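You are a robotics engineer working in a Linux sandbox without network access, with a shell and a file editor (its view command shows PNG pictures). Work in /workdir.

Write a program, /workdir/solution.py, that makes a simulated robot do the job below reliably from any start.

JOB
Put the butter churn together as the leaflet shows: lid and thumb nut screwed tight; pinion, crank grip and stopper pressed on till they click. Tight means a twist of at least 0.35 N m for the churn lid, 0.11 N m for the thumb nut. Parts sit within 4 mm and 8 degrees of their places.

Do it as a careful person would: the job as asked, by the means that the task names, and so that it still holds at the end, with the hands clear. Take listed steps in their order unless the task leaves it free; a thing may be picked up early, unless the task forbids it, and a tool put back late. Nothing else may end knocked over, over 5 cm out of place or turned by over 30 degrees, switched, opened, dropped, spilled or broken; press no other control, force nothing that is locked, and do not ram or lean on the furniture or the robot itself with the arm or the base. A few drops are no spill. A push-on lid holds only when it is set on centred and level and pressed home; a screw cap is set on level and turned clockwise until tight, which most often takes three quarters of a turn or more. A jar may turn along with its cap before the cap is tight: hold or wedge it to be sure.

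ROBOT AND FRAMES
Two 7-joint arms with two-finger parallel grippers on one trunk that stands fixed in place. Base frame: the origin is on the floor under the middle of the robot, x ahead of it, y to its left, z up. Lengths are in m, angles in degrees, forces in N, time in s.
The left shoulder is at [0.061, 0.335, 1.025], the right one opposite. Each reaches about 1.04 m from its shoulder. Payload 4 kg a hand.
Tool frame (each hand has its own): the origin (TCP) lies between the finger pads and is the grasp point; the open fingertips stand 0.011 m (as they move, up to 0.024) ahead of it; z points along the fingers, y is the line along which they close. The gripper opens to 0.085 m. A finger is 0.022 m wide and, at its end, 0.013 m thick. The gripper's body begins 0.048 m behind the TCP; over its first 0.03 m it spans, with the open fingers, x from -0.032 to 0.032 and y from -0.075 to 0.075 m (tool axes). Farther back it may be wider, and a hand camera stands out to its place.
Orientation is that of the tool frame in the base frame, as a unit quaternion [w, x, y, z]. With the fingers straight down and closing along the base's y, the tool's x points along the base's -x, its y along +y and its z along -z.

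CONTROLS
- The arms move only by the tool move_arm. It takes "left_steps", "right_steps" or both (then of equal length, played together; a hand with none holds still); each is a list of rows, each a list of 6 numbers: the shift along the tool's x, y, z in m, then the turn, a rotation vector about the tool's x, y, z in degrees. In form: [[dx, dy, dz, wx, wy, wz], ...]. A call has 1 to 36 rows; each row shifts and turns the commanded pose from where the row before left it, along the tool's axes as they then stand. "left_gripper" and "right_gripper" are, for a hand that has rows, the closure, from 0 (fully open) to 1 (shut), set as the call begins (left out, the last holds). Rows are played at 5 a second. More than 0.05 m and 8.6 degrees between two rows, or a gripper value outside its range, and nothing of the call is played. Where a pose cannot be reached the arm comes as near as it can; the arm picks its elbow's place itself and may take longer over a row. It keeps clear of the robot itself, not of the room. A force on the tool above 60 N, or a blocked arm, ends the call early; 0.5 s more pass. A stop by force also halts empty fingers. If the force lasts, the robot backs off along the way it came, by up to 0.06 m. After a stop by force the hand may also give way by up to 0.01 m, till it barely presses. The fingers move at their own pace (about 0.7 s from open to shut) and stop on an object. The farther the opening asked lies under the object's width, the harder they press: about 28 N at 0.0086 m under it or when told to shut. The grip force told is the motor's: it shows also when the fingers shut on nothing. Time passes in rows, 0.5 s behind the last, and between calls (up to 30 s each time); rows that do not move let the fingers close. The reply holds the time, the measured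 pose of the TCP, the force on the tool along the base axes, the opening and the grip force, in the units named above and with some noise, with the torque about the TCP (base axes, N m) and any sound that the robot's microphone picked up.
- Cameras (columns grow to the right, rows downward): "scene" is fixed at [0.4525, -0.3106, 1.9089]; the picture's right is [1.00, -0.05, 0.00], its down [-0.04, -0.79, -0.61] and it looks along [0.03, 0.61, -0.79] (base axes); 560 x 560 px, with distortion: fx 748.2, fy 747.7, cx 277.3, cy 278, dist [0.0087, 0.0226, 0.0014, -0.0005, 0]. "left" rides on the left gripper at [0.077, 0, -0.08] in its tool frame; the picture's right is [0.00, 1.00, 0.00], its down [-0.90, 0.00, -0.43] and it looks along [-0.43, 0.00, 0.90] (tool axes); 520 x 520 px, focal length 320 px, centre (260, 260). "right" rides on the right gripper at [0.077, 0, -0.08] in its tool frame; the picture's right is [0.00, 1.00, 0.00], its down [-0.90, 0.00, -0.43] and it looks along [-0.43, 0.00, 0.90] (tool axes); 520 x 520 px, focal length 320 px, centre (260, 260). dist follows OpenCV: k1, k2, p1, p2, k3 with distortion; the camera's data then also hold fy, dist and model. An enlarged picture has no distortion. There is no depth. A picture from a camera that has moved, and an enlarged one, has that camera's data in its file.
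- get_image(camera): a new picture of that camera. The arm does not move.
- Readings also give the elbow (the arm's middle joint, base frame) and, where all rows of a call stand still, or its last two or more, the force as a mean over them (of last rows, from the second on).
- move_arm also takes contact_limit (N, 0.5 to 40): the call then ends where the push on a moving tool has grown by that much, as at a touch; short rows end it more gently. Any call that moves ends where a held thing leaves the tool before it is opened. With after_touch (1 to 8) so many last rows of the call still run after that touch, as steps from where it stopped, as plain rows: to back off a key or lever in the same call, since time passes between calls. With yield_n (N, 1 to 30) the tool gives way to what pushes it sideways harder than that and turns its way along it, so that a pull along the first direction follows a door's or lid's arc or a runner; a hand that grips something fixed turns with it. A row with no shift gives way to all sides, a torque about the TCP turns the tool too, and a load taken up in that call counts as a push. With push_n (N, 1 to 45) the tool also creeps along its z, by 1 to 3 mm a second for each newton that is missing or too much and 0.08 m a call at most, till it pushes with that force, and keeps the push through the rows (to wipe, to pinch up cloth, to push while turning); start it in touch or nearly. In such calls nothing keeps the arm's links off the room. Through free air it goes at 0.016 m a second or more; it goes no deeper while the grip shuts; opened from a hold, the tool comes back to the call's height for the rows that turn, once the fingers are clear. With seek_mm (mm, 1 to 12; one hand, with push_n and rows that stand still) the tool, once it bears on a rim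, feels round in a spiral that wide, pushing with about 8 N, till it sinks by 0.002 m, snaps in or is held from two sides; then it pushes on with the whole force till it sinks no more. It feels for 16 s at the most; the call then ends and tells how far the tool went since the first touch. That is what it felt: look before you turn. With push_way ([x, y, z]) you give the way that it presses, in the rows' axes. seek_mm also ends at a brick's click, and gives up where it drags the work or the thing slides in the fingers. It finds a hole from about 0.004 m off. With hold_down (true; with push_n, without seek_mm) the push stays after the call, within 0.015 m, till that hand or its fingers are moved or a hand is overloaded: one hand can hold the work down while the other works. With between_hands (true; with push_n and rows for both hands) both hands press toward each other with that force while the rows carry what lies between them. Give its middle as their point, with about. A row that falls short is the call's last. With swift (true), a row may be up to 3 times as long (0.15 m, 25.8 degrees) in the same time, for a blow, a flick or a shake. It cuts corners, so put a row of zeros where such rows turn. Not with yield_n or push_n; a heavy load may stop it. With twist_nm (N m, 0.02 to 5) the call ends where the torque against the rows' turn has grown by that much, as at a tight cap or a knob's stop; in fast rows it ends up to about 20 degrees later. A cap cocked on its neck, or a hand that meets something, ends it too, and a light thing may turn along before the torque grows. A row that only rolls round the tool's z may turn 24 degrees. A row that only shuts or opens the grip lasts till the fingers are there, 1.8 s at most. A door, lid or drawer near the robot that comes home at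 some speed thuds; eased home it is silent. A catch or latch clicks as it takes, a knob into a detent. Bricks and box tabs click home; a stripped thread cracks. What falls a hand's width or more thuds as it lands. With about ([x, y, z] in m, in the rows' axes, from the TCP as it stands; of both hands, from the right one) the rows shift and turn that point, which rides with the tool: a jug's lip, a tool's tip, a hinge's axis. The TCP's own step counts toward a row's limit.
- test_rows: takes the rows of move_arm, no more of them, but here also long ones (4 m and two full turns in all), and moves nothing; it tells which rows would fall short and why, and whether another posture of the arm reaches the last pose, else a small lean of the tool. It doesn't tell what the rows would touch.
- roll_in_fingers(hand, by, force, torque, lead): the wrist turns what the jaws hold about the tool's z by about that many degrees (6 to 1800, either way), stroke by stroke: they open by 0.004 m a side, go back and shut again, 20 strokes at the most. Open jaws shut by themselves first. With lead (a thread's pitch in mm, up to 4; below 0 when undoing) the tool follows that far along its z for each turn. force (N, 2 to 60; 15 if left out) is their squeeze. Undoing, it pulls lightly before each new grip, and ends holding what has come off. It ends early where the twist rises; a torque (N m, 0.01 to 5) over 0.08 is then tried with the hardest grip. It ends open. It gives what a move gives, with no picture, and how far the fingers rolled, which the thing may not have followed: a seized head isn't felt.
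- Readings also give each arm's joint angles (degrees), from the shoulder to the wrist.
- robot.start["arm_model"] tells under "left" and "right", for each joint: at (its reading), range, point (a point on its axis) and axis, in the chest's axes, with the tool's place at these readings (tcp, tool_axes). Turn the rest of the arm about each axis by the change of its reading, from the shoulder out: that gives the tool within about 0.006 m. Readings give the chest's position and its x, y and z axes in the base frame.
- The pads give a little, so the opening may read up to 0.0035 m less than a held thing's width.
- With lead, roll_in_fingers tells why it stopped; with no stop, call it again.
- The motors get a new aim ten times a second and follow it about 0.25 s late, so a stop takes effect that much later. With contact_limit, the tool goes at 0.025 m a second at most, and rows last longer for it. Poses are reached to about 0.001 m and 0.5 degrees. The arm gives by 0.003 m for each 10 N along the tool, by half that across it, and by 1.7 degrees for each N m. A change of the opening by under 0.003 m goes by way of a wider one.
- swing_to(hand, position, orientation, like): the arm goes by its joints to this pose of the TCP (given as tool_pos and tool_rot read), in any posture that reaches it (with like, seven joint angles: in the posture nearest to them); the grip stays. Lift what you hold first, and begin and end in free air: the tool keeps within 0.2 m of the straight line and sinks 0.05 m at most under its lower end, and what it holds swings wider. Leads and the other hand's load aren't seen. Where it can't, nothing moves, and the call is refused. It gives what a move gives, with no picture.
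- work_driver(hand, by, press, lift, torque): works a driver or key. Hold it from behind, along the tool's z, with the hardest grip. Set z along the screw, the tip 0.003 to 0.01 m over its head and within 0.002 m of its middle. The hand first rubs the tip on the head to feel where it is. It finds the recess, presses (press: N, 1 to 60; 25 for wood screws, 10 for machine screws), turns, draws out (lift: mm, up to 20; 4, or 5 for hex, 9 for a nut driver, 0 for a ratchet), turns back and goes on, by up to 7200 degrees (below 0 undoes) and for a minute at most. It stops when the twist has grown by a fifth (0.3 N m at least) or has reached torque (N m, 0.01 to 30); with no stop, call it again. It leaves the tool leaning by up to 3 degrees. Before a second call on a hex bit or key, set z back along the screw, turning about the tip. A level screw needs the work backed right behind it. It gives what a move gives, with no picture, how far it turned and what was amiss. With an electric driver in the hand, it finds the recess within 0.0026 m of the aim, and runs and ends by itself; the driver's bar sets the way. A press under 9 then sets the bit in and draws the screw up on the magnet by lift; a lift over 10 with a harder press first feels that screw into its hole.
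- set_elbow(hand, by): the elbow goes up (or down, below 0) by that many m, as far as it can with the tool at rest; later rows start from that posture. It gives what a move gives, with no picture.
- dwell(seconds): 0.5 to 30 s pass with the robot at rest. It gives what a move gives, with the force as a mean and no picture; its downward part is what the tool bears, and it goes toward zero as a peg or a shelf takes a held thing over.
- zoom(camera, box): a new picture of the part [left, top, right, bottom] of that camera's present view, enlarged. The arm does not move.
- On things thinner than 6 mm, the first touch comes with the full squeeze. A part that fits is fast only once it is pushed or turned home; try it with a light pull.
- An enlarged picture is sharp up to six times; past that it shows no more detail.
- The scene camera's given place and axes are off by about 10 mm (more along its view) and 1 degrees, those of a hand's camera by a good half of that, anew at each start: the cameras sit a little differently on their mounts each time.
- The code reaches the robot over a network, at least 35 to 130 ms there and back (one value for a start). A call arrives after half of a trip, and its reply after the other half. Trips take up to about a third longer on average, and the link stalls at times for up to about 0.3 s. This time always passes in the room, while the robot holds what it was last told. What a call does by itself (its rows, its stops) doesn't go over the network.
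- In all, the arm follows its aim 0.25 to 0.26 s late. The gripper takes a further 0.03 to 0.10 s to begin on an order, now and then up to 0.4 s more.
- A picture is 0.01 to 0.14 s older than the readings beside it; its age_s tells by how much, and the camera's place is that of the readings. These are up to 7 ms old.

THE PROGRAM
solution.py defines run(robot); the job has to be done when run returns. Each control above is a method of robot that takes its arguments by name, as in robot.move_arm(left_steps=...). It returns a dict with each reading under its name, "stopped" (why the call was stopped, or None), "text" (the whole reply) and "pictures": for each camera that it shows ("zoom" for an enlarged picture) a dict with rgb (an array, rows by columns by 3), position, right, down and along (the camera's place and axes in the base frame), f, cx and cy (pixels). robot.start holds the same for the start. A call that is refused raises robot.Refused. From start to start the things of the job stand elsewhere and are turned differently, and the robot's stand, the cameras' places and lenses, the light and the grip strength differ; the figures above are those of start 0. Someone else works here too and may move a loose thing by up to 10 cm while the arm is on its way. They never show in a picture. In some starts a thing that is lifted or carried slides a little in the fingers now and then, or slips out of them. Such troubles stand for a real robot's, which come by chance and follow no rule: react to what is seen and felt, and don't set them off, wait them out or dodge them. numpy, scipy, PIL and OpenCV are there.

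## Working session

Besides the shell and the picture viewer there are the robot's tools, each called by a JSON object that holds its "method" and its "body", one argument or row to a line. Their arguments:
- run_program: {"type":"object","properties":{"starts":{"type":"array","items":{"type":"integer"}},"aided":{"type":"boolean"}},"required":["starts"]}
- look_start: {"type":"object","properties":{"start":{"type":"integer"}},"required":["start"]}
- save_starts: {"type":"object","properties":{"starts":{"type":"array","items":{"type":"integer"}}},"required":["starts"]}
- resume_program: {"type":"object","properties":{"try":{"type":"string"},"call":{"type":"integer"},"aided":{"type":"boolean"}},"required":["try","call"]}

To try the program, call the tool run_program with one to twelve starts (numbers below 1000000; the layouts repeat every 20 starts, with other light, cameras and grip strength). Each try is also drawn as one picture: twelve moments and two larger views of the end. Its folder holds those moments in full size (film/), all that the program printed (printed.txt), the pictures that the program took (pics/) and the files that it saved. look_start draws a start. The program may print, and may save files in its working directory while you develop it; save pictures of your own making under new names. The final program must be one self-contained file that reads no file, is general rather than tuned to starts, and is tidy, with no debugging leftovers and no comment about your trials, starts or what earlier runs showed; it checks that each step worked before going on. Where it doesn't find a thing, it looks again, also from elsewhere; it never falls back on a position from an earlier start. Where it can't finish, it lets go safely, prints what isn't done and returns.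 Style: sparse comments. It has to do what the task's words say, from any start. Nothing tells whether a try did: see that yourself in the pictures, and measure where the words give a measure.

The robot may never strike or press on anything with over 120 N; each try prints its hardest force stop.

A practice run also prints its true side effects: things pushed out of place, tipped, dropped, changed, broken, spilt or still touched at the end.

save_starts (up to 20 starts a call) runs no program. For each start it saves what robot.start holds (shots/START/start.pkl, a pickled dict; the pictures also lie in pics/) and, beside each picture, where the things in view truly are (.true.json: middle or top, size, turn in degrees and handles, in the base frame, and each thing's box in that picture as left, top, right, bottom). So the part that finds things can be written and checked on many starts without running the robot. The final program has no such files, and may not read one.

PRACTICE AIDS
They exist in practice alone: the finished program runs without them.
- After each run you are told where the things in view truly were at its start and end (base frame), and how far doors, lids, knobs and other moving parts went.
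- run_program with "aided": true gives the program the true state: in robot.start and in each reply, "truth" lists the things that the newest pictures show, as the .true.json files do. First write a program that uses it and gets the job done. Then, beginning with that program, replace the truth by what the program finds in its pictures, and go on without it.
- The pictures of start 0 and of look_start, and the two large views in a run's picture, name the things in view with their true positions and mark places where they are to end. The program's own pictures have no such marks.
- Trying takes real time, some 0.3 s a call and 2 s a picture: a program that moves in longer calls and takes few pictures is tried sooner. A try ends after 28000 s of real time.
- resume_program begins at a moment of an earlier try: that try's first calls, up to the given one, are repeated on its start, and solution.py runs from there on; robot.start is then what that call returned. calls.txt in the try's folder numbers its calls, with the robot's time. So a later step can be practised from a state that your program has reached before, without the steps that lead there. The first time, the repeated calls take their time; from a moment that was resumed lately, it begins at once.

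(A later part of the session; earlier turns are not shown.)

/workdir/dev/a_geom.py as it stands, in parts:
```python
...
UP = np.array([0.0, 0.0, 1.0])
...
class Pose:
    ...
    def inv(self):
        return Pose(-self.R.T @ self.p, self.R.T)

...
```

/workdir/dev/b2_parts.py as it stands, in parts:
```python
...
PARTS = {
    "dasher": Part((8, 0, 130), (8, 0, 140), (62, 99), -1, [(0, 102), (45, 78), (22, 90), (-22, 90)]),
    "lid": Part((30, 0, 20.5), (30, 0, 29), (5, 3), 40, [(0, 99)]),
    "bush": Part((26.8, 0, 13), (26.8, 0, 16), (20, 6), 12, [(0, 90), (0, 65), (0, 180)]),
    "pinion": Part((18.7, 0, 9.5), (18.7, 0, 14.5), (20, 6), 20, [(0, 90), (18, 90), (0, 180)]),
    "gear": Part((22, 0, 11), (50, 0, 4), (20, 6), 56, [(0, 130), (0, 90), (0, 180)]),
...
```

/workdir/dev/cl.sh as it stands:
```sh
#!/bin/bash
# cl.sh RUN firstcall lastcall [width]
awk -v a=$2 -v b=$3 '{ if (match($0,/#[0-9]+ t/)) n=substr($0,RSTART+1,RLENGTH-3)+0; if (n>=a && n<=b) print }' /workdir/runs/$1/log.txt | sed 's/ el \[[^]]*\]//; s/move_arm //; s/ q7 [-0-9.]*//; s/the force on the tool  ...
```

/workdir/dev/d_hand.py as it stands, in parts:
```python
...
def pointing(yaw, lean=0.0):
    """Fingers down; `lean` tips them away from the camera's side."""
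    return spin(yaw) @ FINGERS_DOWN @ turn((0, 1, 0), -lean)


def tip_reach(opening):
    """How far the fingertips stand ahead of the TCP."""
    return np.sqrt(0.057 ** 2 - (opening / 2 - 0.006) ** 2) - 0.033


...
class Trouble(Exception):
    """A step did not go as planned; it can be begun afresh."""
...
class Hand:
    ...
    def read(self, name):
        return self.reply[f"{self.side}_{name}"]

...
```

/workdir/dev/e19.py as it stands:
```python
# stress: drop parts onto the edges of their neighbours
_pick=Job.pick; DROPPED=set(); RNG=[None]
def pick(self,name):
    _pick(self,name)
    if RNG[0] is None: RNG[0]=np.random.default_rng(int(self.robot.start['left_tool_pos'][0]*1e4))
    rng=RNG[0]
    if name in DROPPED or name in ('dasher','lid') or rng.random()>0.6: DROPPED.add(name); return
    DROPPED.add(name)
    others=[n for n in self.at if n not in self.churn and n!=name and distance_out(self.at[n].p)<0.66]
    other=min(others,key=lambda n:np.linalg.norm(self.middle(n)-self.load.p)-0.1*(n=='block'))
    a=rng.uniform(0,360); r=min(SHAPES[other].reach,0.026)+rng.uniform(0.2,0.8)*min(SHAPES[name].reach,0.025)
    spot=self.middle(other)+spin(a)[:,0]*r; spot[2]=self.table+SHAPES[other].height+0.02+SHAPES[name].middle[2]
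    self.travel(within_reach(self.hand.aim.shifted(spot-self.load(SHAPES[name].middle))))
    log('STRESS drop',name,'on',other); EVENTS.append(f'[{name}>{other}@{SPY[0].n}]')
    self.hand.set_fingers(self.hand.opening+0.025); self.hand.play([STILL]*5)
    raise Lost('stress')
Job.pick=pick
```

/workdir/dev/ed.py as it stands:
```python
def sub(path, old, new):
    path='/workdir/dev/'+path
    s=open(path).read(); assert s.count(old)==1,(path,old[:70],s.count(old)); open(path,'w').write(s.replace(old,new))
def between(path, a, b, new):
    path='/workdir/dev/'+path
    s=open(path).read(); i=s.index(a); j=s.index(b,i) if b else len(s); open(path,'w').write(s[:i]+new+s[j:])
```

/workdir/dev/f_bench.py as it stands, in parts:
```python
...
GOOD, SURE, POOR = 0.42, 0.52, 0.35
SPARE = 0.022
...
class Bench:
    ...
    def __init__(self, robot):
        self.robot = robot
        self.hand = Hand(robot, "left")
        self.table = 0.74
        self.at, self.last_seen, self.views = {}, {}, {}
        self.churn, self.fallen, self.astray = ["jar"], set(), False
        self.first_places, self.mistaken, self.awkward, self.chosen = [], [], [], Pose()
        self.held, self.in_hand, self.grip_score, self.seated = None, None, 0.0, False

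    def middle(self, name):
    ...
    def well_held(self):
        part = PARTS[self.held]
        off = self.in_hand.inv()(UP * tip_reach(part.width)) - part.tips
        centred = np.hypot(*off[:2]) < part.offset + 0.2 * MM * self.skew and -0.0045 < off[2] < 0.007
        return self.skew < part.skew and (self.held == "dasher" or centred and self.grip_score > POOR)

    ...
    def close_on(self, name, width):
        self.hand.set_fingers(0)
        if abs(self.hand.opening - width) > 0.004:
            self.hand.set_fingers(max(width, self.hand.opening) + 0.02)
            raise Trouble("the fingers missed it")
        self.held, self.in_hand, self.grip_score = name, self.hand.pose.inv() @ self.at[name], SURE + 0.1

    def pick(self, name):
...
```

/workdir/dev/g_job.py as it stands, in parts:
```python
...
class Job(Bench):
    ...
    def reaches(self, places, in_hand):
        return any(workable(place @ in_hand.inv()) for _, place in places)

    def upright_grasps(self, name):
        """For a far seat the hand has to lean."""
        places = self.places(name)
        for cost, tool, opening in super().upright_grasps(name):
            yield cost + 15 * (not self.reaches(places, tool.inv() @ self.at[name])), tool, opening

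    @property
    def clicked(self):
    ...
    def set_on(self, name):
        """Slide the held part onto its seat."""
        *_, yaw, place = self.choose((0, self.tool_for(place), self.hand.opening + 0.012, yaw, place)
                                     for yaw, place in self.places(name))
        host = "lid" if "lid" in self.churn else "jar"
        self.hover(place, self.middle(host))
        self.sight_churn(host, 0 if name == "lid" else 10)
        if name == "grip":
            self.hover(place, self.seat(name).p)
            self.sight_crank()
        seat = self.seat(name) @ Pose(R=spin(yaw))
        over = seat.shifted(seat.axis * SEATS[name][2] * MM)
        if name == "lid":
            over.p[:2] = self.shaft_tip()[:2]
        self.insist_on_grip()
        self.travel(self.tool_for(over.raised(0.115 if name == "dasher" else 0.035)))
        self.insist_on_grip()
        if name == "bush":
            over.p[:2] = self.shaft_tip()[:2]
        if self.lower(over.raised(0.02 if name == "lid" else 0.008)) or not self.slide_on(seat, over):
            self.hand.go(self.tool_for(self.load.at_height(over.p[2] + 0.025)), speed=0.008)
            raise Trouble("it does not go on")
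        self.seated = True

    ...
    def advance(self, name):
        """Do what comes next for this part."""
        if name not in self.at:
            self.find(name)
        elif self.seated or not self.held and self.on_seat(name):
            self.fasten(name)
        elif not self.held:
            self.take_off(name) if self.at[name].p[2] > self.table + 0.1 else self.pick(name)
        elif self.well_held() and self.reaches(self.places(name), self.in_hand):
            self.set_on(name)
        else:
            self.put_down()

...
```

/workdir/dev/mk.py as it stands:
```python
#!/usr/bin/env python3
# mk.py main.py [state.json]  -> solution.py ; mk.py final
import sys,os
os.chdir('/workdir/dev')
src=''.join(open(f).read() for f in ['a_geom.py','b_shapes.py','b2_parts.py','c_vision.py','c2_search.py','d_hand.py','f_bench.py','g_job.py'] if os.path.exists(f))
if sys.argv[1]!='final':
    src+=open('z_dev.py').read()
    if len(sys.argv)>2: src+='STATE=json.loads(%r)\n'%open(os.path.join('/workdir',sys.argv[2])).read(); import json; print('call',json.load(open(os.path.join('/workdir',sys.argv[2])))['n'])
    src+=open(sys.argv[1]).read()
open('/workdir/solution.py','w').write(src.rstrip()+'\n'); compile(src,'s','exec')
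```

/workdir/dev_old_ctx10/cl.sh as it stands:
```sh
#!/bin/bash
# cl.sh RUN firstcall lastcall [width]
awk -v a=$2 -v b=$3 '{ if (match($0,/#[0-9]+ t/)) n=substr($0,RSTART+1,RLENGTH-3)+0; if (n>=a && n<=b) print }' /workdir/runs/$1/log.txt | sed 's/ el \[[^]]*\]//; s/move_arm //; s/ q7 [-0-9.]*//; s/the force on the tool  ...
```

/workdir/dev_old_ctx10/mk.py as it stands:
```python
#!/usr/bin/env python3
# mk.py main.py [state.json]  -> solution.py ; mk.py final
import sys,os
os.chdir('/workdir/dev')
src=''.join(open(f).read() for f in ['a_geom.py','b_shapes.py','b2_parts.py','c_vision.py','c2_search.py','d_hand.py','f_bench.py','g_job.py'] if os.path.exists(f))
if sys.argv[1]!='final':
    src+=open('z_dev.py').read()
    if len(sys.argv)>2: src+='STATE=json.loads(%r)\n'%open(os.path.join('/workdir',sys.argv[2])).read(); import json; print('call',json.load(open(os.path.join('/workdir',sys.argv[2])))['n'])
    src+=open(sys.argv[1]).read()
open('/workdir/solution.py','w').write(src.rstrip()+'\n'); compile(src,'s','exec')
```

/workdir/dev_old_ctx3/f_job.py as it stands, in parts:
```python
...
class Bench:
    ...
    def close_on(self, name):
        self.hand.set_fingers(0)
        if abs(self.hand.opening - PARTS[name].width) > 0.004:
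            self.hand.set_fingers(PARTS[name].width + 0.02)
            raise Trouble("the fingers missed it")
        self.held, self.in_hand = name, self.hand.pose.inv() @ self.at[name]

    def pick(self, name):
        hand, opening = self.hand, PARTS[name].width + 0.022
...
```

```bash
cd /workdir; bash dev/cl.sh 063_start1020 163 197 200 | cut -c1-220 | head -90; ls runs/063_start1020/pics | tail -8; cat dev/b2_parts.py
```

```text
 #163 t291.5 {5} (517.3,336.0,796.5 yaw -52.8 tilt 0.1) F [-0.4, 0.2, -1.7] Tz -0.02 w 0.0139
 grip crank s=0.68 skew 0.1 (-25.9,0.2,-26.5 yaw 0.3 tilt 0.1) True
#165 t294.1 {9} (584.9,236.9,808.3 yaw -52.8 tilt 0.1) F [0.0, -0.7, 1.3] Tz -0.02 w 0.0139
STRESS drop crank on nut
#166 t295.3 {1, gripper: 0.542} (585.0,236.8,808.5 yaw -52.8 tilt 0.1) F [0.8, 0.3, -0.1] Tz -0.01 w 0.0392
#167 t297.0 {5} (585.0,236.9,808.5 yaw -52.8 tilt 0.1) F [0.0, 0.9, -0.4] Tz 0.01 w 0.0392
> find crank
 > search crank
  #168 t298.9 {6} (584.8,236.4,915.6 yaw -52.8 tilt 0.1) F [-0.6, 1.0, -0.1] Tz 0.0 w 0.0392
  #169 t301.3 {9, gripper: 0.0} (605.7,223.9,1050.2 yaw -31.1 tilt 0.1) F [0.4, -1.2, 0.9] Tz -0.03 w 0.0854
  locate crank Fit(566.0,266.3,739.5 yaw -69.0 tilt 0.0) s=0.66
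  locate crank Fit(566.7,266.8,741.7 yaw -68.8 tilt 6.2) s=0.71
  locate crank Fit(526.4,208.4,751.6 yaw -44.9 tilt 96.3) s=0.45
  locate crank Fit(565.9,266.2,739.5 yaw -69.0 tilt 0.0) s=0.63
  locate crank Fit(566.6,266.8,741.5 yaw -68.9 tilt 5.8) s=0.69
  locate crank Fit(572.2,229.3,767.3 yaw 110.7 tilt 86.3) s=0.38
  locate crank Fit(794.8,-66.8,739.5 yaw 140.4 tilt 0.0) s=0.20
  locate crank Fit(757.9,-20.1,776.2 yaw -48.0 tilt 83.7) s=0.55
  locate crank Fit(665.4,62.0,739.5 yaw -50.9 tilt 0.0) s=0.22
  locate crank Fit(629.2,106.4,757.7 yaw -45.3 tilt 84.0) s=0.52
  locate crank Fit(825.3,-108.5,739.5 yaw 127.3 tilt 0.0) s=0.21
  locate crank Fit(849.6,-150.6,767.7 yaw 127.8 tilt 90.2) s=0.45
  scan crank:0.66@577,238,t0#171 crank:0.63@577,238,t0#172 crank:0.45@761,-49,t89#173 crank:0.36@633,80,t89#174 crank:0.44@839,-111,t90#175
  AT crank (566.0,266.3,739.5 yaw -69.0 tilt 0.0) mid [0.5767 0.2382 0.7555]
  TRUTH churn crank [0.576, 0.238, 0.756] -69.0 tilt 0 [0.74, 0.772]
 < search [] 
> pick crank
 #176 t320.8 {13, gripper: 0.576} (569.5,253.5,826.0 yaw -69.2 tilt 8.0) F [0.2, -0.8, 0.7] Tz -0.03 w 0.0364
 locate crank Fit(565.7,266.5,740.4 yaw -69.1 tilt 0.2) s=0.66
 locate crank Fit(565.9,266.0,739.5 yaw -69.1 tilt 0.0) s=0.63
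 locate crank Fit(565.7,267.0,741.2 yaw -68.9 tilt 1.7) s=0.64
 locate crank Fit(564.5,249.1,759.6 yaw -69.7 tilt 89.5) s=0.35
 AT crank (565.9,266.0,739.5 yaw -69.1 tilt 0.0) mid [0.5766 0.238  0.7555]
 TRUTH churn crank [0.576, 0.238, 0.756] -69.0 tilt 0 [0.74, 0.772]
 #178 t325.8 {3, cl: 6} (571.5,251.0,805.2 yaw -69.2 tilt 8.0) F [0.5, 0.2, 0.1] Tz 0.0 w 0.0364
 #179 t327.7 {10, cl: 6} (572.8,248.0,785.6 yaw -69.2 tilt 8.0) F [0.6, -0.7, 0.4] Tz 0.01 w 0.0364 stopped in row 6 : TOUCH
! pick Trouble('the fingers met something')
> pick crank
 #180 t329.2 {4} (571.2,252.1,819.4 yaw -69.1 tilt 8.0) F [-0.4, 0.2, 1.4] Tz 0.0 w 0.0364
 #181 t330.6 {4, gripper: 0.576} (571.4,254.3,825.3 yaw -69.3 tilt 8.0) F [0.1, 0.7, 0.7] Tz -0.01 w 0.0364
 locate crank Fit(565.7,266.6,740.4 yaw -69.1 tilt 0.2) s=0.66
 locate crank Fit(566.0,266.1,739.5 yaw -69.1 tilt 0.0) s=0.62
 locate crank Fit(565.8,267.2,741.4 yaw -68.9 tilt 1.7) s=0.63
 locate crank Fit(579.8,248.6,753.3 yaw -71.0 tilt 96.4) s=0.34
 AT crank (566.0,266.1,739.5 yaw -69.1 tilt 0.0) mid [0.5766 0.2381 0.7555]
 TRUTH churn crank [0.576, 0.238, 0.756] -69.0 tilt 0 [0.74, 0.772]
 #183 t335.9 {3, cl: 6} (571.4,251.0,806.5 yaw -69.3 tilt 8.0) F [-1.1, -0.4, 0.3] Tz -0.01 w 0.0364
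 #184 t337.8 {11, cl: 6} (572.5,248.3,786.0 yaw -69.3 tilt 8.0) F [0.1, -1.5, 0.7] Tz -0.02 w 0.0364 stopped in row 7 : TOUCH
! pick Trouble('the fingers met something')
> pick crank
 #185 t339.4 {4} (570.5,253.3,819.0 yaw -69.1 tilt 8.0) F [0.1, 0.2, -0.2] Tz -0.02 w 0.0364
 #186 t346.2 {31, gripper: 0.576} (570.7,253.6,825.9 yaw 111.2 tilt 8.0) F [-0.4, 0.0, -0.8] Tz 0.03 w 0.0364
 #187 t348.9 set_elbow {hand: left, by: 0.15} (570.6,253.5,826.0 yaw 111.0 tilt 8.0) F [-0.1, -0.3, 1.2] Tz 0.0 w 0.0364 left hand out of reach, approached as far as the arm can: row 1
 locate crank Fit(565.6,265.8,740.3 yaw -69.1 tilt 0.4) s=0.66
 locate crank Fit(565.5,266.0,739.5 yaw -69.1 tilt 0.0) s=0.61
 locate crank Fit(564.7,264.8,741.0 yaw -69.0 tilt 6.3) s=0.59
 locate crank Fit(588.1,226.3,759.2 yaw 114.3 tilt 90.1) s=0.33
 AT crank (565.5,266.0,739.5 yaw -69.1 tilt 0.0) mid [0.5762 0.2379 0.7555]
 TRUTH churn crank [0.576, 0.238, 0.756] -69.0 tilt 0 [0.74, 0.772]
 #189 t354.1 {3, cl: 6} (571.3,250.9,806.2 yaw 111.0 tilt 8.0) F [0.4, 0.3, 0.8] Tz 0.01 w 0.0364
 #190 t356.1 {11, cl: 6} (573.1,247.9,786.0 yaw 111.0 tilt 8.0) F [0.6, -0.3, 0.4] Tz 0.01 w 0.0364 stopped in row 7 : TOUCH
! pick Trouble('the fingers met something')
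> pick crank
 #191 t357.7 {4} (571.2,252.5,819.3 yaw 111.2 tilt 8.0) F [-0.4, -0.3, -0.6] Tz -0.06 w 0.0364
 #192 t364.5 {31, gripper: 0.576} (569.3,253.8,825.4 yaw -69.2 tilt 8.3) F [-0.6, -0.2, 0.8] Tz -0.02 w 0.0364
 locate crank Fit(565.5,266.8,740.7 yaw -69.1 tilt 0.4) s=0.67
 locate crank Fit(565.9,266.2,739.5 yaw -69.2 tilt 0.0) s=0.61
 locate crank Fit(565.6,267.1,741.2 yaw -69.1 tilt 1.0) s=0.64
 locate crank Fit(564.6,248.7,759.9 yaw -69.7 tilt 89.4) s=0.35
 AT crank (565.9,266.2,739.5 yaw -69.2 tilt 0.0) mid [0.5765 0.2382 0.7555]
 TRUTH churn crank [0.576, 0.238, 0.756] -69.0 tilt 0 [0.74, 0.772]
 #194 t369.8 {3, cl: 6} (571.3,251.9,805.5 yaw -69.2 tilt 8.3) F [0.3, 0.5, 0.0] Tz 0.01 w 0.0364
 #195 t371.6 {10, cl: 6} (572.3,248.5,785.9 yaw -69.1 tilt 8.4) F [-0.1, 0.1, 0.5] Tz 0.03 w 0.0364 stopped in row 6 : TOUCH
! pick Trouble('the fingers met something')
> pick crank
 #196 t373.3 {4} (570.4,253.4,819.1 yaw -69.2 tilt 8.3) F [-0.3, -0.4, 1.2] Tz -0.02 w 0.0364
 #197 t380.1 {31, gripper: 0.576} (571.5,252.9,825.8 yaw 111.0 tilt 7.7) F [0.2, -0.2, -0.7] Tz 0.01 w 0.0364
 locate crank Fit(565.6,265.8,740.5 yaw -69.1 tilt 0.3) s=0.67
 locate crank Fit(565.5,266.0,739.5 yaw -69.1 tilt 0.0) s=0.59
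 locate crank Fit(564.7,264.8,741.2 yaw -69.0 tilt 6.4) s=0.60
 locate crank Fit(572.8,227.2,751.8 yaw 109.1 tilt 95.5) s=0.43
 AT crank (565.5,266.0,739.5 yaw -69.1 tilt 0.0) mid [0.5762 0.238  0.7555]
 TRUTH churn crank [0.576, 0.238, 0.756] -69.0 tilt 0 [0.74, 0.772]
262_zoom.json
262_zoom.png
267_zoom.json
267_zoom.png
273_zoom.json
273_zoom.png
278_zoom.json
278_zoom.png
# ------------------------------------------------------------------- parts

SHAPES = {
    "jar": Shape([Lathe([(12.8, 5), (12.8, 30.4)], [(4.2, 5), (4.2, 26.1), (8.1, 30.4)]),
                  Lathe([(55.4, 72.4)], clear=True),
                  Lathe([(44.8, 125)], [(40.8, 125)], clear=True),
                  Lathe([(55.5, 3), (55.5, 92)], clear=True, smooth=True),
                  *glass_tube(7.2, (-60, 27), (-91, 27), (-100, 38), (-100, 74), (-91, 85), (-60, 85))],
                 360, middle=(0, 0, 64)),
    "block": Shape([Lathe([(27.9, 0), (27.9, 7.6), (15.9, 7.6), (15.9, 28)], [(4.5, 8), (4.5, 28)])]),
    "dasher": Shape([Lathe([(2.6, 0), (3.9, 1.5), (3.9, 160.7), (2.7, 162)])] + [
        box(62, 5.8, z, z + 24, R=spin(a)) for z, a in ((26, 0), (26, 90), (58, 45), (58, 135))], 90),
    "lid": Shape([Lathe([(50.1, 0), (50.1, 17.6), (15, 17.6), (15, 32.7)],
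                        [(47, 0), (46, 14), (8.1, 14), (8.1, 31.3), (9.4, 32.7)]),
                  Lathe([(12, 17.6), (12, 28.7)], [(7.4, 17.6), (7.4, 27.3), (8.7, 28.7)], at=(-33, 0, 0)),
                  Lathe([(10.9, 17.6), (10.9, 41.5), (4, 41.5), (4, 84), (3, 85)], at=(36.5, 0, 0)),
                  box(20, 21, 17.6, 32, at=(25, 0, 0))], 360),
    "bush": Shape([Lathe([(7.1, 0), (8.6, 1.5), (8.6, 12), (13.4, 12), (13.4, 20)],
                         [(5.8, 0), (4.3, 1.5), (4.3, 20)])]),
    "pinion": Shape([Lathe([(9.35, 0), (9.35, 18.1), (8, 20)], [(5.7, 0), (4.1, 1.6), (4.1, 12)]),
                     *cog(10, 9.35, 11.1, 0.7, 0.24, 0, 8.1, bore=6)], 36),
    "gear": Shape([Lathe([(11, 8), (11, 25)], [(4.3, 8), (4.3, 25)]),
                   *cog(26, 24.7, 26.9, 0.79, 0.24, 0, 8, bore=4.3)], 360 / 26),
    "crank": Shape([Lathe([(11, 0), (11, 12)], [(5.3, 0), (4.2, 1), (4.2, 12)]),
                    Lathe([(10.9, 0), (10.9, 12), (4, 12), (4, 30.4), (2.4, 32)], at=(60, 0, 0)),
                    box(44, 13.4, 0.4, 11.4, at=(30, 0, 0))], 360),
    "nut": Shape([Lathe([(8.9, 0), (8.9, 8.9)], [(5.5, 0), (4, 1.5), (4, 8.9)]),
                  *cog(12, 12.85, 13.8, 0.98, 0.22, 8.9, 22)], 30),
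    "grip": Shape([Lathe([(9.5, 0), (9.5, 21.7), (13, 29.1), (13, 38.5), (7.9, 44)],
                         [(5.5, 0), (4.1, 1.5), (4.1, 20)])]),
    "stopper": Shape([Lathe([(5.9, 0), (7.3, 1.5), (7.3, 10), (10.45, 10), (10.45, 26), (8.8, 28)])]),
}

# The top of the dasher's shaft as it shows from -x: only the far half of its rim stands out.
SHAFT_END = Shape([Lathe([(3.9, 148), (3.9, 159.8), (2.5, 162)], smooth=True),
                   Prism([3.9 * spin(a)[:2, 0] for a in range(-80, 81, 8)], 159.8, 159.8, upright_edges=False)])


class Part:
    """How a part is handled; lengths in mm, angles in degrees.

    hold:   the width between the pads, and the x and z of the fingertips on the upright part
    waist:  the same for the part that has fallen over, with the point that the pads are to cover
    slack:  how far it may sit askew and off centre in the fingers and still be fitted
    rights: the tilt from which it settles upright
    rests:  its other ways to lie, as turns about its own z and then about y
    """

    def __init__(self, hold, waist, slack, rights, rests):
        self.width, self.tips = hold[0] * MM, np.array([hold[1], 0, hold[2]]) * MM
        self.waist_width, self.waist = waist[0] * MM, np.array([waist[1], 0, waist[2]]) * MM
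        self.skew, self.offset, self.rights = slack[0], slack[1] * MM, rights
        self.rests = [turn((0, 1, 0), tilt) @ spin(roll) for roll, tilt in rests]
        self.lying = rests[0][1]


PARTS = {
    "dasher": Part((8, 0, 130), (8, 0, 140), (62, 99), -1, [(0, 102), (45, 78), (22, 90), (-22, 90)]),
    "lid": Part((30, 0, 20.5), (30, 0, 29), (5, 3), 40, [(0, 99)]),
    "bush": Part((26.8, 0, 13), (26.8, 0, 16), (20, 6), 12, [(0, 90), (0, 65), (0, 180)]),
    "pinion": Part((18.7, 0, 9.5), (18.7, 0, 14.5), (20, 6), 20, [(0, 90), (18, 90), (0, 180)]),
    "gear": Part((22, 0, 11), (50, 0, 4), (20, 6), 56, [(0, 130), (0, 90), (0, 180)]),
    "crank": Part((14, 25, 2), (8, 60, 27), (10, 8), 32, [(90, 90), (-90, 90)]),
    "nut": Part((27.7, 0, 10), (27.7, 0, 15.5), (4, 1.8), 16, [(0, 90), (15, 90), (0, 63), (15, 63), (0, 180)]),
    "grip": Part((26, 0, 24), (26, 0, 33), (35, 6), 8, [(0, 84), (0, 180)]),
    "stopper": Part((21, 0, 12), (21, 0, 18), (20, 6), 8, [(0, 90), (0, 180)]),
}
ORDER = tuple(PARTS)
PRESSED, SCREWED = ("pinion", "grip", "stopper"), ("lid", "nut")
LID_TWIST, NUT_TWIST = 0.5, 0.165
BLOCK_FOOT, LID_TIGHT, NUT_PITCH, NUT_TRAVEL = 8 * MM, 113 * MM, 1.25, 6.5 * MM

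# What each part goes on, where it comes to rest in that thing's frame and how far it slides on (mm).
SEATS = {"dasher": ("jar", (0, 0, 6.5), 24), "lid": ("jar", (0, 0, 118.5), 36), "bush": ("lid", (0, 0, 20.7), 35),
         "pinion": ("lid", (0, 0, 41), 15), "gear": ("lid", (36.5, 0, 41), 44), "crank": ("lid", (36.5, 0, 66), 19),
         "nut": ("lid", (36.5, 0, 85), 0), "grip": ("crank", (60, 0, 12), 20), "stopper": ("lid", (-33, 0, 18.7), 10)}

# The radius of each thing's patch in a picture (mm), and the least and most of its `colour_of`.
LOOKS = {"jar": (66, (-0.1, -0.06, -9, -9), (0.02, 0.06, 9, 9)),
         "dasher": (34, (0.1, 0.18, -9, -9), (0.26, 0.42, 9, 9)),
         "lid": (50, (-0.35, -0.9, -9, -9), (0.0, -0.25, 9, 9)),
         "bush": (17, (-0.05, -0.06, 0.05, -9), (0.06, 0.08, 9, 9)),
         "pinion": (15, (0.0, 0.05, -0.7, -9), (0.3, 1.0, 9, -0.3)),
         "gear": (29, (0.3, 0.0, -9, -9), (9, 0.9, 9, 9)),
         "crank": (15, (-0.06, -0.06, -9, -9), (0.07, 0.09, 9, 9)),
         "nut": (17, (-0.04, -0.06, -9, -9), (0.1, 0.1, -0.4, 9)),
         "grip": (17, (0.2, 0.26, -9, -9), (0.36, 0.46, -0.5, 9)),
         "stopper": (15, (0.08, 0.58, -0.4, -0.15), (0.32, 9, 9, 9))}


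def lid_with(names):
    """The lid and those of the parts whose looks hardly change as they turn on it, as one shape."""
    solids = list(SHAPES["lid"].solids)
    for name in {"bush", "pinion", "gear", "stopper"}.intersection(names):
        for solid in map(copy, SHAPES[name].solids):
            solid.pose = Pose(np.multiply(SEATS[name][1], MM)) @ solid.pose
            solids.append(solid)
    return Shape(solids, 360)
```

```bash
cd /workdir; bash dev/cl.sh 063_start1099 241 268 200 | cut -c1-220 | head -70; bash dev/cl.sh 063_start1025 272 292 200 | cut -c1-220 | head -60
```

```text
#241 t392.3 {8} (573.8,234.3,807.2 yaw -53.9 tilt 0.2) F [-0.2, -0.7, -0.4] Tz -0.01 w 0.0137
STRESS drop crank on nut
#242 t393.5 {1, gripper: 0.545} (573.9,234.4,807.3 yaw -53.9 tilt 0.2) F [-0.5, 0.2, 0.0] Tz 0.01 w 0.0386
#243 t395.1 {5} (573.8,234.3,807.3 yaw -53.9 tilt 0.2) F [-0.3, 0.4, 0.2] Tz -0.02 w 0.0386
> find crank
 > search crank
  #244 t396.9 {6} (572.1,235.5,915.1 yaw -53.7 tilt 0.1) F [0.1, 0.5, -0.5] Tz -0.02 w 0.0386
  #245 t399.3 {9, gripper: 0.0} (593.5,219.0,1050.1 yaw -31.5 tilt 0.3) F [0.2, -0.3, 0.4] Tz -0.01 w 0.0851
  locate crank Fit(556.4,261.6,740.0 yaw -38.5 tilt 0.0) s=0.55
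  locate crank Fit(556.7,260.0,741.5 yaw -39.0 tilt 7.9) s=0.55
  locate crank Fit(583.4,232.3,750.3 yaw 144.3 tilt 88.1) s=0.36
  locate crank Fit(556.3,261.5,740.0 yaw -38.5 tilt 0.0) s=0.57
  locate crank Fit(554.7,261.1,747.1 yaw -38.4 tilt 5.8) s=0.56
  locate crank Fit(563.6,246.8,758.8 yaw -35.5 tilt 88.5) s=0.31
  locate crank Fit(366.3,199.8,740.0 yaw -79.1 tilt 0.0) s=0.23
  locate crank Fit(428.0,141.0,776.5 yaw -134.2 tilt 92.2) s=0.36
  locate crank Fit(781.5,-107.6,740.0 yaw 123.8 tilt 0.0) s=0.28
  locate crank Fit(777.1,-101.2,749.6 yaw 123.7 tilt 7.8) s=0.31
  locate crank Fit(771.1,-104.3,776.3 yaw 123.8 tilt 90.0) s=0.50
  locate crank Fit(380.2,232.6,740.0 yaw -45.4 tilt 0.0) s=0.30
  locate crank Fit(381.7,234.9,744.7 yaw -46.2 tilt 7.9) s=0.35
  locate crank Fit(417.5,210.3,750.5 yaw 132.9 tilt 73.7) s=0.62
  locate crank Fit(344.2,105.8,740.0 yaw 49.5 tilt 0.0) s=0.16
  locate crank Fit(370.5,124.6,750.8 yaw -137.5 tilt 89.7) s=0.29
  scan crank:0.54@580,243,t0#247 crank:0.57@580,243,t0#248 crank:0.27@400,134,t90#249 crank:0.47@763,-71,t90#250
  AT crank (556.3,261.5,740.0 yaw -38.5 tilt 0.0) mid [0.5798 0.2429 0.756 ]
  TRUTH churn crank [0.579, 0.243, 0.756] -38.0 tilt 0 [0.74, 0.772]
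 < search [] 
> pick crank
 #253 t421.1 {12, gripper: 0.576} (594.7,231.9,824.4 yaw -38.6 tilt 16.2) F [-0.3, 0.2, 0.0] Tz -0.01 w 0.0362
 locate crank Fit(556.0,261.1,740.4 yaw -38.5 tilt 0.5) s=0.65
 locate crank Fit(556.1,261.1,740.0 yaw -38.5 tilt 0.0) s=0.65
 locate crank Fit(555.6,260.9,742.5 yaw -38.6 tilt 2.9) s=0.64
 locate crank Fit(588.9,241.8,752.1 yaw 139.9 tilt 87.4) s=0.41
 AT crank (556.1,261.1,740.0 yaw -38.5 tilt 0.0) mid [0.5796 0.2424 0.756 ]
 TRUTH churn crank [0.579, 0.243, 0.756] -38.0 tilt 0 [0.74, 0.772]
 #255 t425.9 {3, cl: 6} (589.6,234.0,805.8 yaw -38.6 tilt 16.2) F [0.3, -0.9, 0.2] Tz 0.01 w 0.0362
 #256 t427.8 {10, cl: 6} (586.1,238.3,786.7 yaw -38.7 tilt 16.2) F [0.1, -0.3, 1.8] Tz 0.0 w 0.0362 stopped in row 7 : TOUCH
! pick Trouble('the fingers met something')
> pick crank
 #257 t429.4 {4} (592.9,232.0,820.4 yaw -38.0 tilt 16.0) F [0.5, -1.3, -0.3] Tz 0.01 w 0.0362
 #258 t437.0 {35, gripper: 0.576} (602.0,224.5,821.7 yaw 141.5 tilt 23.5) F [0.3, 1.2, -0.5] Tz 0.01 w 0.0362
 locate crank Fit(555.6,261.6,740.2 yaw -38.5 tilt 0.0) s=0.60
 locate crank Fit(555.4,261.7,740.0 yaw -38.5 tilt 0.0) s=0.59
 locate crank Fit(556.4,260.2,741.1 yaw -38.8 tilt 3.6) s=0.46
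 locate crank Fit(567.6,243.5,750.8 yaw -34.9 tilt 89.4) s=0.40
 AT crank (555.4,261.7,740.0 yaw -38.5 tilt 0.0) mid [0.5789 0.2431 0.756 ]
 TRUTH churn crank [0.579, 0.243, 0.756] -38.0 tilt 0 [0.74, 0.772]
 #260 t442.6 {3, cl: 6} (594.6,229.4,804.9 yaw 141.5 tilt 23.5) F [0.7, -0.6, 0.3] Tz 0.0 w 0.0362
 #261 t444.6 {11, cl: 6} (589.1,235.0,787.0 yaw 141.6 tilt 23.9) F [-0.9, 0.1, 0.8] Tz -0.04 w 0.0362 stopped in row 7 : TOUCH
! pick Trouble('the fingers met something')
> pick crank
 #262 t446.0 {4} (599.9,225.3,820.5 yaw 141.5 tilt 23.9) F [0.5, -0.5, -0.1] Tz 0.0 w 0.0362
 #263 t453.6 {35, gripper: 0.576} (602.1,223.8,822.7 yaw -38.5 tilt 24.0) F [0.6, -0.4, -0.5] Tz 0.0 w 0.0362
 locate crank Fit(556.0,261.3,740.5 yaw -38.6 tilt 0.6) s=0.61
 locate crank Fit(556.0,261.3,740.0 yaw -38.6 tilt 0.0) s=0.59
 locate crank Fit(555.7,261.1,742.6 yaw -38.5 tilt 3.6) s=0.57
 locate crank Fit(612.1,210.5,777.2 yaw 142.6 tilt 87.8) s=0.42
 AT crank (556.0,261.3,740.0 yaw -38.6 tilt 0.0) mid [0.5795 0.2426 0.756 ]
 TRUTH churn crank [0.579, 0.243, 0.756] -38.0 tilt 0 [0.74, 0.772]
 #265 t458.1 {3, cl: 6} (596.4,229.1,803.5 yaw -38.5 tilt 24.0) F [0.4, -0.3, -0.2] Tz 0.0 w 0.0362
 #266 t459.9 {10, cl: 6} (590.8,234.1,786.6 yaw -38.4 tilt 23.9) F [0.3, 0.2, 1.8] Tz 0.03 w 0.0362 stopped in row 6 : TOUCH
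! pick Trouble('the fingers met something')
> pick crank
 #267 t461.4 {4} (602.4,224.4,821.5 yaw -38.5 tilt 24.1) F [-0.7, 0.0, -0.2] Tz 0.01 w 0.0362
 #268 t469.0 {35, gripper: 0.576} (601.5,225.4,822.5 yaw 141.3 tilt 24.2) F [0.2, -0.4, -0.1] Tz -0.03 w 0.0362
 locate crank Fit(555.9,261.7,740.2 yaw -38.5 tilt 0.1) s=0.62
 locate crank Fit(555.7,261.8,740.0 yaw -38.5 tilt 0.0) s=0.61
 locate crank Fit(556.9,260.2,741.2 yaw -38.9 tilt 3.9) s=0.44
 locate crank Fit(607.2,215.7,776.6 yaw 144.8 tilt 87.6) s=0.43
#272 t479.0 {9} (600.6,216.4,810.5 yaw -49.9 tilt 0.1) F [0.6, -0.2, -0.6] Tz -0.02 w 0.0141
STRESS drop crank on nut
#273 t480.2 {1, gripper: 0.54} (600.6,216.5,810.6 yaw -49.9 tilt 0.1) F [0.3, 0.7, 1.4] Tz 0.02 w 0.039
#274 t481.7 {5} (600.6,216.5,810.6 yaw -49.9 tilt 0.1) F [0.6, -0.5, -0.2] Tz 0.0 w 0.039
> find crank
 > search crank
  #275 t483.5 {6} (601.6,215.7,915.1 yaw -49.9 tilt 0.1) F [0.0, 0.9, 1.4] Tz -0.01 w 0.039
  #276 t484.5 {2} (601.5,215.5,914.7 yaw -49.9 tilt 0.1) F [0.5, -0.1, -0.6] Tz -0.01 w 0.039
  #277 t486.9 {9, gripper: 0.0} (619.8,201.2,1049.2 yaw -32.9 tilt 0.2) F [0.3, -0.1, -0.6] Tz 0.03 w 0.085
  locate crank Fit(578.3,240.9,740.0 yaw -48.8 tilt 0.0) s=0.57
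  locate crank Fit(578.8,241.4,741.4 yaw -48.7 tilt 4.7) s=0.58
  locate crank Fit(587.2,220.6,759.6 yaw -49.1 tilt 88.1) s=0.38
  locate crank Fit(578.4,240.9,740.0 yaw -48.9 tilt 0.0) s=0.55
  locate crank Fit(578.1,241.6,745.5 yaw -48.5 tilt 5.1) s=0.54
  locate crank Fit(597.8,208.7,759.1 yaw 131.9 tilt 88.5) s=0.34
  scan crank:0.57@598,218,t0#279 crank:0.54@598,218,t0#280
  AT crank (578.3,240.9,740.0 yaw -48.8 tilt 0.0) mid [0.5981 0.2183 0.756 ]
  TRUTH churn crank [0.598, 0.218, 0.756] -49.0 tilt 0 [0.74, 0.772]
 < search [] 
> pick crank
 #281 t497.5 {13, gripper: 0.576} (578.8,240.8,826.7 yaw -48.8 tilt 15.8) F [-0.1, -0.3, 0.1] Tz -0.01 w 0.0363
 #282 t498.5 {2} (578.9,240.8,826.8 yaw -48.8 tilt 15.8) F [0.1, -0.1, 1.2] Tz 0.03 w 0.0363
 locate crank Fit(577.7,240.5,741.7 yaw -48.9 tilt 0.6) s=0.66
 locate crank Fit(578.7,239.8,740.0 yaw -48.9 tilt 0.0) s=0.61
 locate crank Fit(576.9,241.2,743.0 yaw -48.9 tilt 1.7) s=0.67
 locate crank Fit(595.3,230.4,752.5 yaw -51.6 tilt 96.2) s=0.32
 AT crank (578.7,239.8,740.0 yaw -48.9 tilt 0.0) mid [0.5984 0.2171 0.756 ]
 TRUTH churn crank [0.598, 0.218, 0.756] -49.0 tilt 0 [0.74, 0.772]
 #284 t503.3 {3, cl: 6} (583.9,235.2,805.7 yaw -48.7 tilt 16.1) F [-0.5, 0.0, -0.4] Tz 0.01 w 0.0363
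 #285 t505.0 {10, cl: 6} (587.8,230.0,786.9 yaw -48.7 tilt 16.2) F [-0.5, 0.3, 0.9] Tz 0.0 w 0.0363 stopped in row 6 : TOUCH
! pick Trouble('the fingers met something')
> pick crank
 #286 t506.5 {4} (582.4,239.8,821.3 yaw -48.7 tilt 16.2) F [-0.2, -0.4, -0.5] Tz -0.01 w 0.0363
 #287 t507.5 {2} (582.5,239.7,821.4 yaw -48.7 tilt 16.2) F [-0.5, -0.2, -0.2] Tz 0.02 w 0.0363
 #288 t509.1 {5, gripper: 0.576} (572.1,246.3,823.1 yaw -49.0 tilt 23.6) F [-1.2, 0.1, -0.6] Tz 0.0 w 0.0363
 locate crank Fit(578.0,240.2,741.0 yaw -48.9 tilt 0.2) s=0.73
 locate crank Fit(578.6,239.6,740.0 yaw -48.8 tilt 0.0) s=0.68
 locate crank Fit(577.6,240.6,741.5 yaw -48.9 tilt 0.6) s=0.73
 locate crank Fit(616.4,189.5,752.2 yaw 134.5 tilt 96.7) s=0.34
 AT crank (578.6,239.6,740.0 yaw -48.8 tilt 0.0) mid [0.5983 0.217  0.756 ]
 TRUTH churn crank [0.598, 0.218, 0.756] -49.0 tilt 0 [0.74, 0.772]
 #290 t514.0 {3, cl: 6} (575.2,241.1,803.5 yaw -48.9 tilt 24.0) F [0.5, 1.1, 1.0] Tz -0.03 w 0.0363
 #291 t515.9 {11, cl: 6} (582.8,233.7,786.0 yaw -49.0 tilt 24.0) F [0.5, 0.8, 0.6] Tz 0.02 w 0.0363 stopped in row 7 : TOUCH
! pick Trouble('the fingers met something')
> pick crank
 #292 t517.4 {4} (573.4,244.3,820.8 yaw -48.9 tilt 24.0) F [0.1, 0.4, -0.1] Tz 0.0 w 0.0363
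```

```bash
cd /workdir; rm -rf runs/063_*/pics runs/062_*/pics runs/061_*/pics; python3 - <<'E'
exec(open('/workdir/dev/ed.py').read())
sub('f_bench.py','''    def upright_grasps(self, name):
        part, pose = PARTS[name], self.at[name]
''','''    def upright_grasps(self, name):
        """A crank with something against its arm has to be taken by its pin and moved first."""
        part, pose = PARTS[name], self.at[name]
        for yaw in range(0, 360, 10) if name == "crank" else ():
            tool = Pose(pose(part.waist) + UP * (tip_reach(part.waist_width) - 0.011), pointing(yaw))
            yield 28, tool, part.waist_width + SPARE
''')
sub('f_bench.py','''        self.held, self.in_hand, self.grip_score, self.seated = None, None, 0.0, False
''','''        self.held, self.in_hand, self.grip_score, self.seated, self.misses = None, None, 0.0, False, 0
''')
sub('f_bench.py','''        self.held, self.in_hand, self.grip_score = name, self.hand.pose.inv() @ self.at[name], SURE + 0.1
''','''        self.held, self.in_hand = name, self.hand.pose.inv() @ self.at[name]
        self.grip_score, self.misses = SURE + 0.1, 0
''')
sub('g_job.py','''speed=0.008)
            raise Trouble("it does not go on")''','''speed=0.008)
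            self.misses += 1
            raise Trouble("it does not go on")''')
sub('g_job.py','''        elif self.well_held() and self.reaches(''','''        elif self.well_held() and self.misses < 3 and self.reaches(''')
E
python3 dev/mk.py e19.py
```

```text
(no output)
```

{"method": "run_program", "body": {
  "starts": [1020,1099,1025,1031,1052],
  "aided": true
}}

```text
start 1020: the program ran to its end; ended at 765 s after 343 calls; force stops 0; side effects: none; picture: runs/064_start1020/film.png
truly, at the start (base frame, m): churn jar middle [0.559, 0.545, 0.802], turned -41.0 degrees; churn dasher middle [0.431, 0.673, 0.829], turned 10.0 degrees; shaft bush middle [0.323, 0.51, 0.75], turned 50.0 degrees; drive gear middle [0.275, 0.688, 0.752], turned 51.0 degrees; churn crank middle [0.519, 0.332, 0.756], turned -53.0 degrees; churn lid middle [0.679, 0.374, 0.782], turned -22.0 degrees; pinion gear middle [0.406, 0.561, 0.75], turned 73.0 degrees; thumb nut middle [0.602, 0.255, 0.751], turned 55.0 degrees; crank grip middle [0.802, 0.265, 0.762], turned 57.0 degrees; stopper middle [0.377, 0.773, 0.754], turned 35.0 degrees; dasher block middle [0.431, 0.673, 0.754], turned 10.0 degrees
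truly, at the end (base frame, m): churn jar middle [0.563, 0.541, 0.802], turned -40.0 degrees; churn dasher middle [0.583, 0.524, 0.828], turned -9.0 degrees; shaft bush middle [0.583, 0.524, 0.883], turned 31.0 degrees; drive gear middle [0.61, 0.499, 0.906], turned 9.0 degrees; churn crank middle [0.632, 0.478, 0.934], turned -43.0 degrees; churn lid middle [0.583, 0.524, 0.896], turned -43.0 degrees; pinion gear middle [0.583, 0.524, 0.904], turned 58.0 degrees; thumb nut middle [0.61, 0.499, 0.942], turned -27.0 degrees; crank grip middle [0.654, 0.457, 0.951], turned 73.0 degrees; stopper middle [0.558, 0.547, 0.885], turned -17.0 degrees; dasher block middle [0.431, 0.673, 0.754], turned 10.0 degrees
The churn is put together.
[crank>nut@166]; crank@168:L stress; [nut>block@215]; nut@217:L stress

start 1099: the program ran to its end; ended at 935 s after 460 calls; force stops 0; side effects: none; picture: runs/064_start1099/film.png
truly, at the start (base frame, m): churn jar middle [0.53, 0.545, 0.802], turned -56.0 degrees; churn dasher middle [0.457, 0.681, 0.829], turned 34.0 degrees; shaft bush middle [0.399, 0.464, 0.75], turned 71.0 degrees; drive gear middle [0.253, 0.634, 0.752], turned 75.0 degrees; churn crank middle [0.512, 0.306, 0.756], turned -54.0 degrees; churn lid middle [0.693, 0.347, 0.782], turned -12.0 degrees; pinion gear middle [0.382, 0.541, 0.75], turned 78.0 degrees; thumb nut middle [0.594, 0.26, 0.751], turned 48.0 degrees; crank grip middle [0.66, 0.181, 0.762], turned 16.0 degrees; stopper middle [0.317, 0.674, 0.754], turned 66.0 degrees
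truly, at the end (base frame, m): churn jar middle [0.533, 0.546, 0.802], turned -64.0 degrees; churn dasher middle [0.544, 0.522, 0.828], turned 6.0 degrees; shaft bush middle [0.545, 0.522, 0.883], turned -44.0 degrees; drive gear middle [0.559, 0.489, 0.906], turned 11.0 degrees; churn crank middle [0.57, 0.46, 0.934], turned -68.0 degrees; churn lid middle [0.545, 0.522, 0.896], turned -67.0 degrees; pinion gear middle [0.544, 0.522, 0.904], turned 35.0 degrees; thumb nut middle [0.559, 0.488, 0.942], turned -48.0 degrees; crank grip middle [0.582, 0.432, 0.951], turned 162.0 degrees; stopper middle [0.532, 0.553, 0.885], turned -46.0 degrees
The churn is put together.
[bush>pinion@139]; bush@141:L stress; bush@173:T it has slid in the fingers; [gear>stopper@223]; gear@225:L stress; [crank>nut@267]; crank@269:L stress; [grip>block@363]; grip@365:L stress; stopper@403:T it is not where it was

start 1025: the program ran to its end; ended at 1107 s after 620 calls; force stops 0; side effects: churn stopper on the floor; picture: runs/064_start1025/film.png
truly, at the start (base frame, m): churn jar middle [0.577, 0.522, 0.802], turned -26.0 degrees; churn dasher middle [0.409, 0.611, 0.829], turned 72.0 degrees; shaft bush middle [0.459, 0.426, 0.75], turned 28.0 degrees; drive gear middle [0.305, 0.648, 0.752], turned 33.0 degrees; churn crank middle [0.539, 0.301, 0.756], turned -50.0 degrees; churn lid middle [0.683, 0.368, 0.782], turned -27.0 degrees; pinion gear middle [0.349, 0.521, 0.75], turned 49.0 degrees; thumb nut middle [0.61, 0.241, 0.751], turned 29.0 degrees; crank grip middle [0.82, 0.335, 0.762], turned 49.0 degrees; stopper middle [0.328, 0.719, 0.754], turned 75.0 degrees; dasher block middle [0.409, 0.611, 0.754], turned 72.0 degrees
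truly, at the end (base frame, m): churn jar middle [0.58, 0.523, 0.802], turned -28.0 degrees; churn dasher middle [0.604, 0.51, 0.828], turned 52.0 degrees; shaft bush middle [0.604, 0.511, 0.883], turned 54.0 degrees; drive gear middle [0.635, 0.494, 0.906], turned -5.0 degrees; churn crank middle [0.662, 0.48, 0.934], turned -28.0 degrees; churn lid middle [0.603, 0.511, 0.896], turned -28.0 degrees; pinion gear middle [0.604, 0.51, 0.904], turned 179.0 degrees; thumb nut middle [0.635, 0.493, 0.942], turned -122.0 degrees; crank grip middle [0.689, 0.465, 0.951], turned 52.0 degrees; stopper middle [0.062, 0.374, 0.011], turned 47.0 degrees; dasher block middle [0.408, 0.611, 0.754], turned 72.0 degrees
Stopped: it is not where it was. Not fitted: stopper
[bush>block@119]; bush@121:L stress; [pinion>block@155]; pinion@157:L stress; [crank>nut@221]; crank@223:L stress; crank@242:L it left the fingers; [nut>block@275]; nut@277:L stress; [stopper>block@365]; stopper@367:L stress; stopper@391:T it is nowhere to be seen; stopper@431:T the fingers missed it; stopper@438:T the fingers missed it; stopper@445:T the fingers missed it; stopper@448:T it is not where it was; stopper@486:T the fingers missed it; stopper@489:T it is not where it was; stopper@527:T it is not where it was; stopper@563:T the fingers missed it; stopper@571:T the fingers missed it; stopper@579:T the fingers missed it; stopper@582:T it is not where it was; stopper@617:T it is not where it was

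start 1031: the program ran to its end; ended at 822 s after 366 calls; force stops 0; side effects: none; picture: runs/064_start1031/film.png
truly, at the start (base frame, m): churn jar middle [0.579, 0.514, 0.802], turned -38.0 degrees; churn dasher middle [0.437, 0.593, 0.829], turned 42.0 degrees; shaft bush middle [0.459, 0.49, 0.75], turned 18.0 degrees; drive gear middle [0.32, 0.637, 0.752], turned 66.0 degrees; churn crank middle [0.465, 0.374, 0.756], turned -42.0 degrees; churn lid middle [0.707, 0.355, 0.782], turned 3.0 degrees; pinion gear middle [0.307, 0.545, 0.75], turned 66.0 degrees; thumb nut middle [0.621, 0.277, 0.751], turned 54.0 degrees; crank grip middle [0.589, 0.205, 0.762], turned 70.0 degrees; stopper middle [0.372, 0.57, 0.754], turned 41.0 degrees; dasher block middle [0.437, 0.593, 0.754], turned 42.0 degrees; churn leaflet middle [0.743, 0.652, 0.873], turned -56.0 degrees
truly, at the end (base frame, m): churn jar middle [0.589, 0.521, 0.802], turned -50.0 degrees; churn dasher middle [0.606, 0.5, 0.828], turned 18.0 degrees; shaft bush middle [0.606, 0.5, 0.883], turned -5.0 degrees; drive gear middle [0.628, 0.472, 0.906], turned 15.0 degrees; churn crank middle [0.647, 0.448, 0.934], turned -52.0 degrees; churn lid middle [0.606, 0.5, 0.896], turned -52.0 degrees; pinion gear middle [0.606, 0.5, 0.904], turned 40.0 degrees; thumb nut middle [0.628, 0.472, 0.942], turned 13.0 degrees; crank grip middle [0.666, 0.424, 0.951], turned 91.0 degrees; stopper middle [0.585, 0.527, 0.885], turned -12.0 degrees; dasher block middle [0.437, 0.593, 0.754], turned 42.0 degrees
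The churn is put together.
[crank>block@182]; crank@184:L stress; crank@196:T the fingers met something; crank@202:T the fingers met something; crank@207:T the fingers met something; [nut>grip@258]; nut@260:L stress; [grip>block@322]; grip@324:L stress

start 1052: the program ran to its end; ended at 1053 s after 530 calls; force stops 0; side effects: none; picture: runs/064_start1052/film.png
truly, at the start (base frame, m): churn jar middle [0.483, 0.508, 0.802], turned -36.0 degrees; churn dasher middle [0.451, 0.698, 0.829], turned 68.0 degrees; shaft bush middle [0.349, 0.447, 0.75], turned 69.0 degrees; drive gear middle [0.242, 0.561, 0.752], turned 51.0 degrees; churn crank middle [0.562, 0.341, 0.756], turned -55.0 degrees; churn lid middle [0.698, 0.417, 0.782], turned -35.0 degrees; pinion gear middle [0.309, 0.531, 0.75], turned 9.0 degrees; thumb nut middle [0.642, 0.264, 0.751], turned 31.0 degrees; crank grip middle [0.636, 0.187, 0.762], turned 42.0 degrees; stopper middle [0.369, 0.611, 0.754], turned 44.0 degrees; dasher block middle [0.451, 0.698, 0.754], turned 68.0 degrees; churn leaflet middle [0.674, 0.758, 0.873], turned -50.0 degrees
truly, at the end (base frame, m): churn jar middle [0.503, 0.522, 0.802], turned -43.0 degrees; churn dasher middle [0.522, 0.503, 0.828], turned 39.0 degrees; shaft bush middle [0.523, 0.503, 0.883], turned 41.0 degrees; drive gear middle [0.547, 0.478, 0.906], turned -71.0 degrees; churn crank middle [0.568, 0.455, 0.934], turned -48.0 degrees; churn lid middle [0.522, 0.503, 0.896], turned -46.0 degrees; pinion gear middle [0.522, 0.503, 0.904], turned -108.0 degrees; thumb nut middle [0.547, 0.477, 0.942], turned -69.0 degrees; crank grip middle [0.588, 0.432, 0.951], turned 51.0 degrees; stopper middle [0.499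, 0.528, 0.885], turned -148.0 degrees
The churn is put together.
[bush>pinion@114]; bush@116:L stress; [pinion>gear@158]; pinion@160:L stress; [gear>stopper@248]; gear@250:L stress; [crank>nut@291]; crank@293:L stress; [nut>grip@337]; nut@339:L stress; grip@389:T it is not where it was; [grip>block@401]; grip@403:L stress; stopper@430:T it is not where it was; stopper@445:T the fingers met something; stopper@450:T the fingers met something; stopper@455:T the fingers met something; [stopper>block@464]; stopper@466:L stress; stopper@518:T the churn is not where it wa
```

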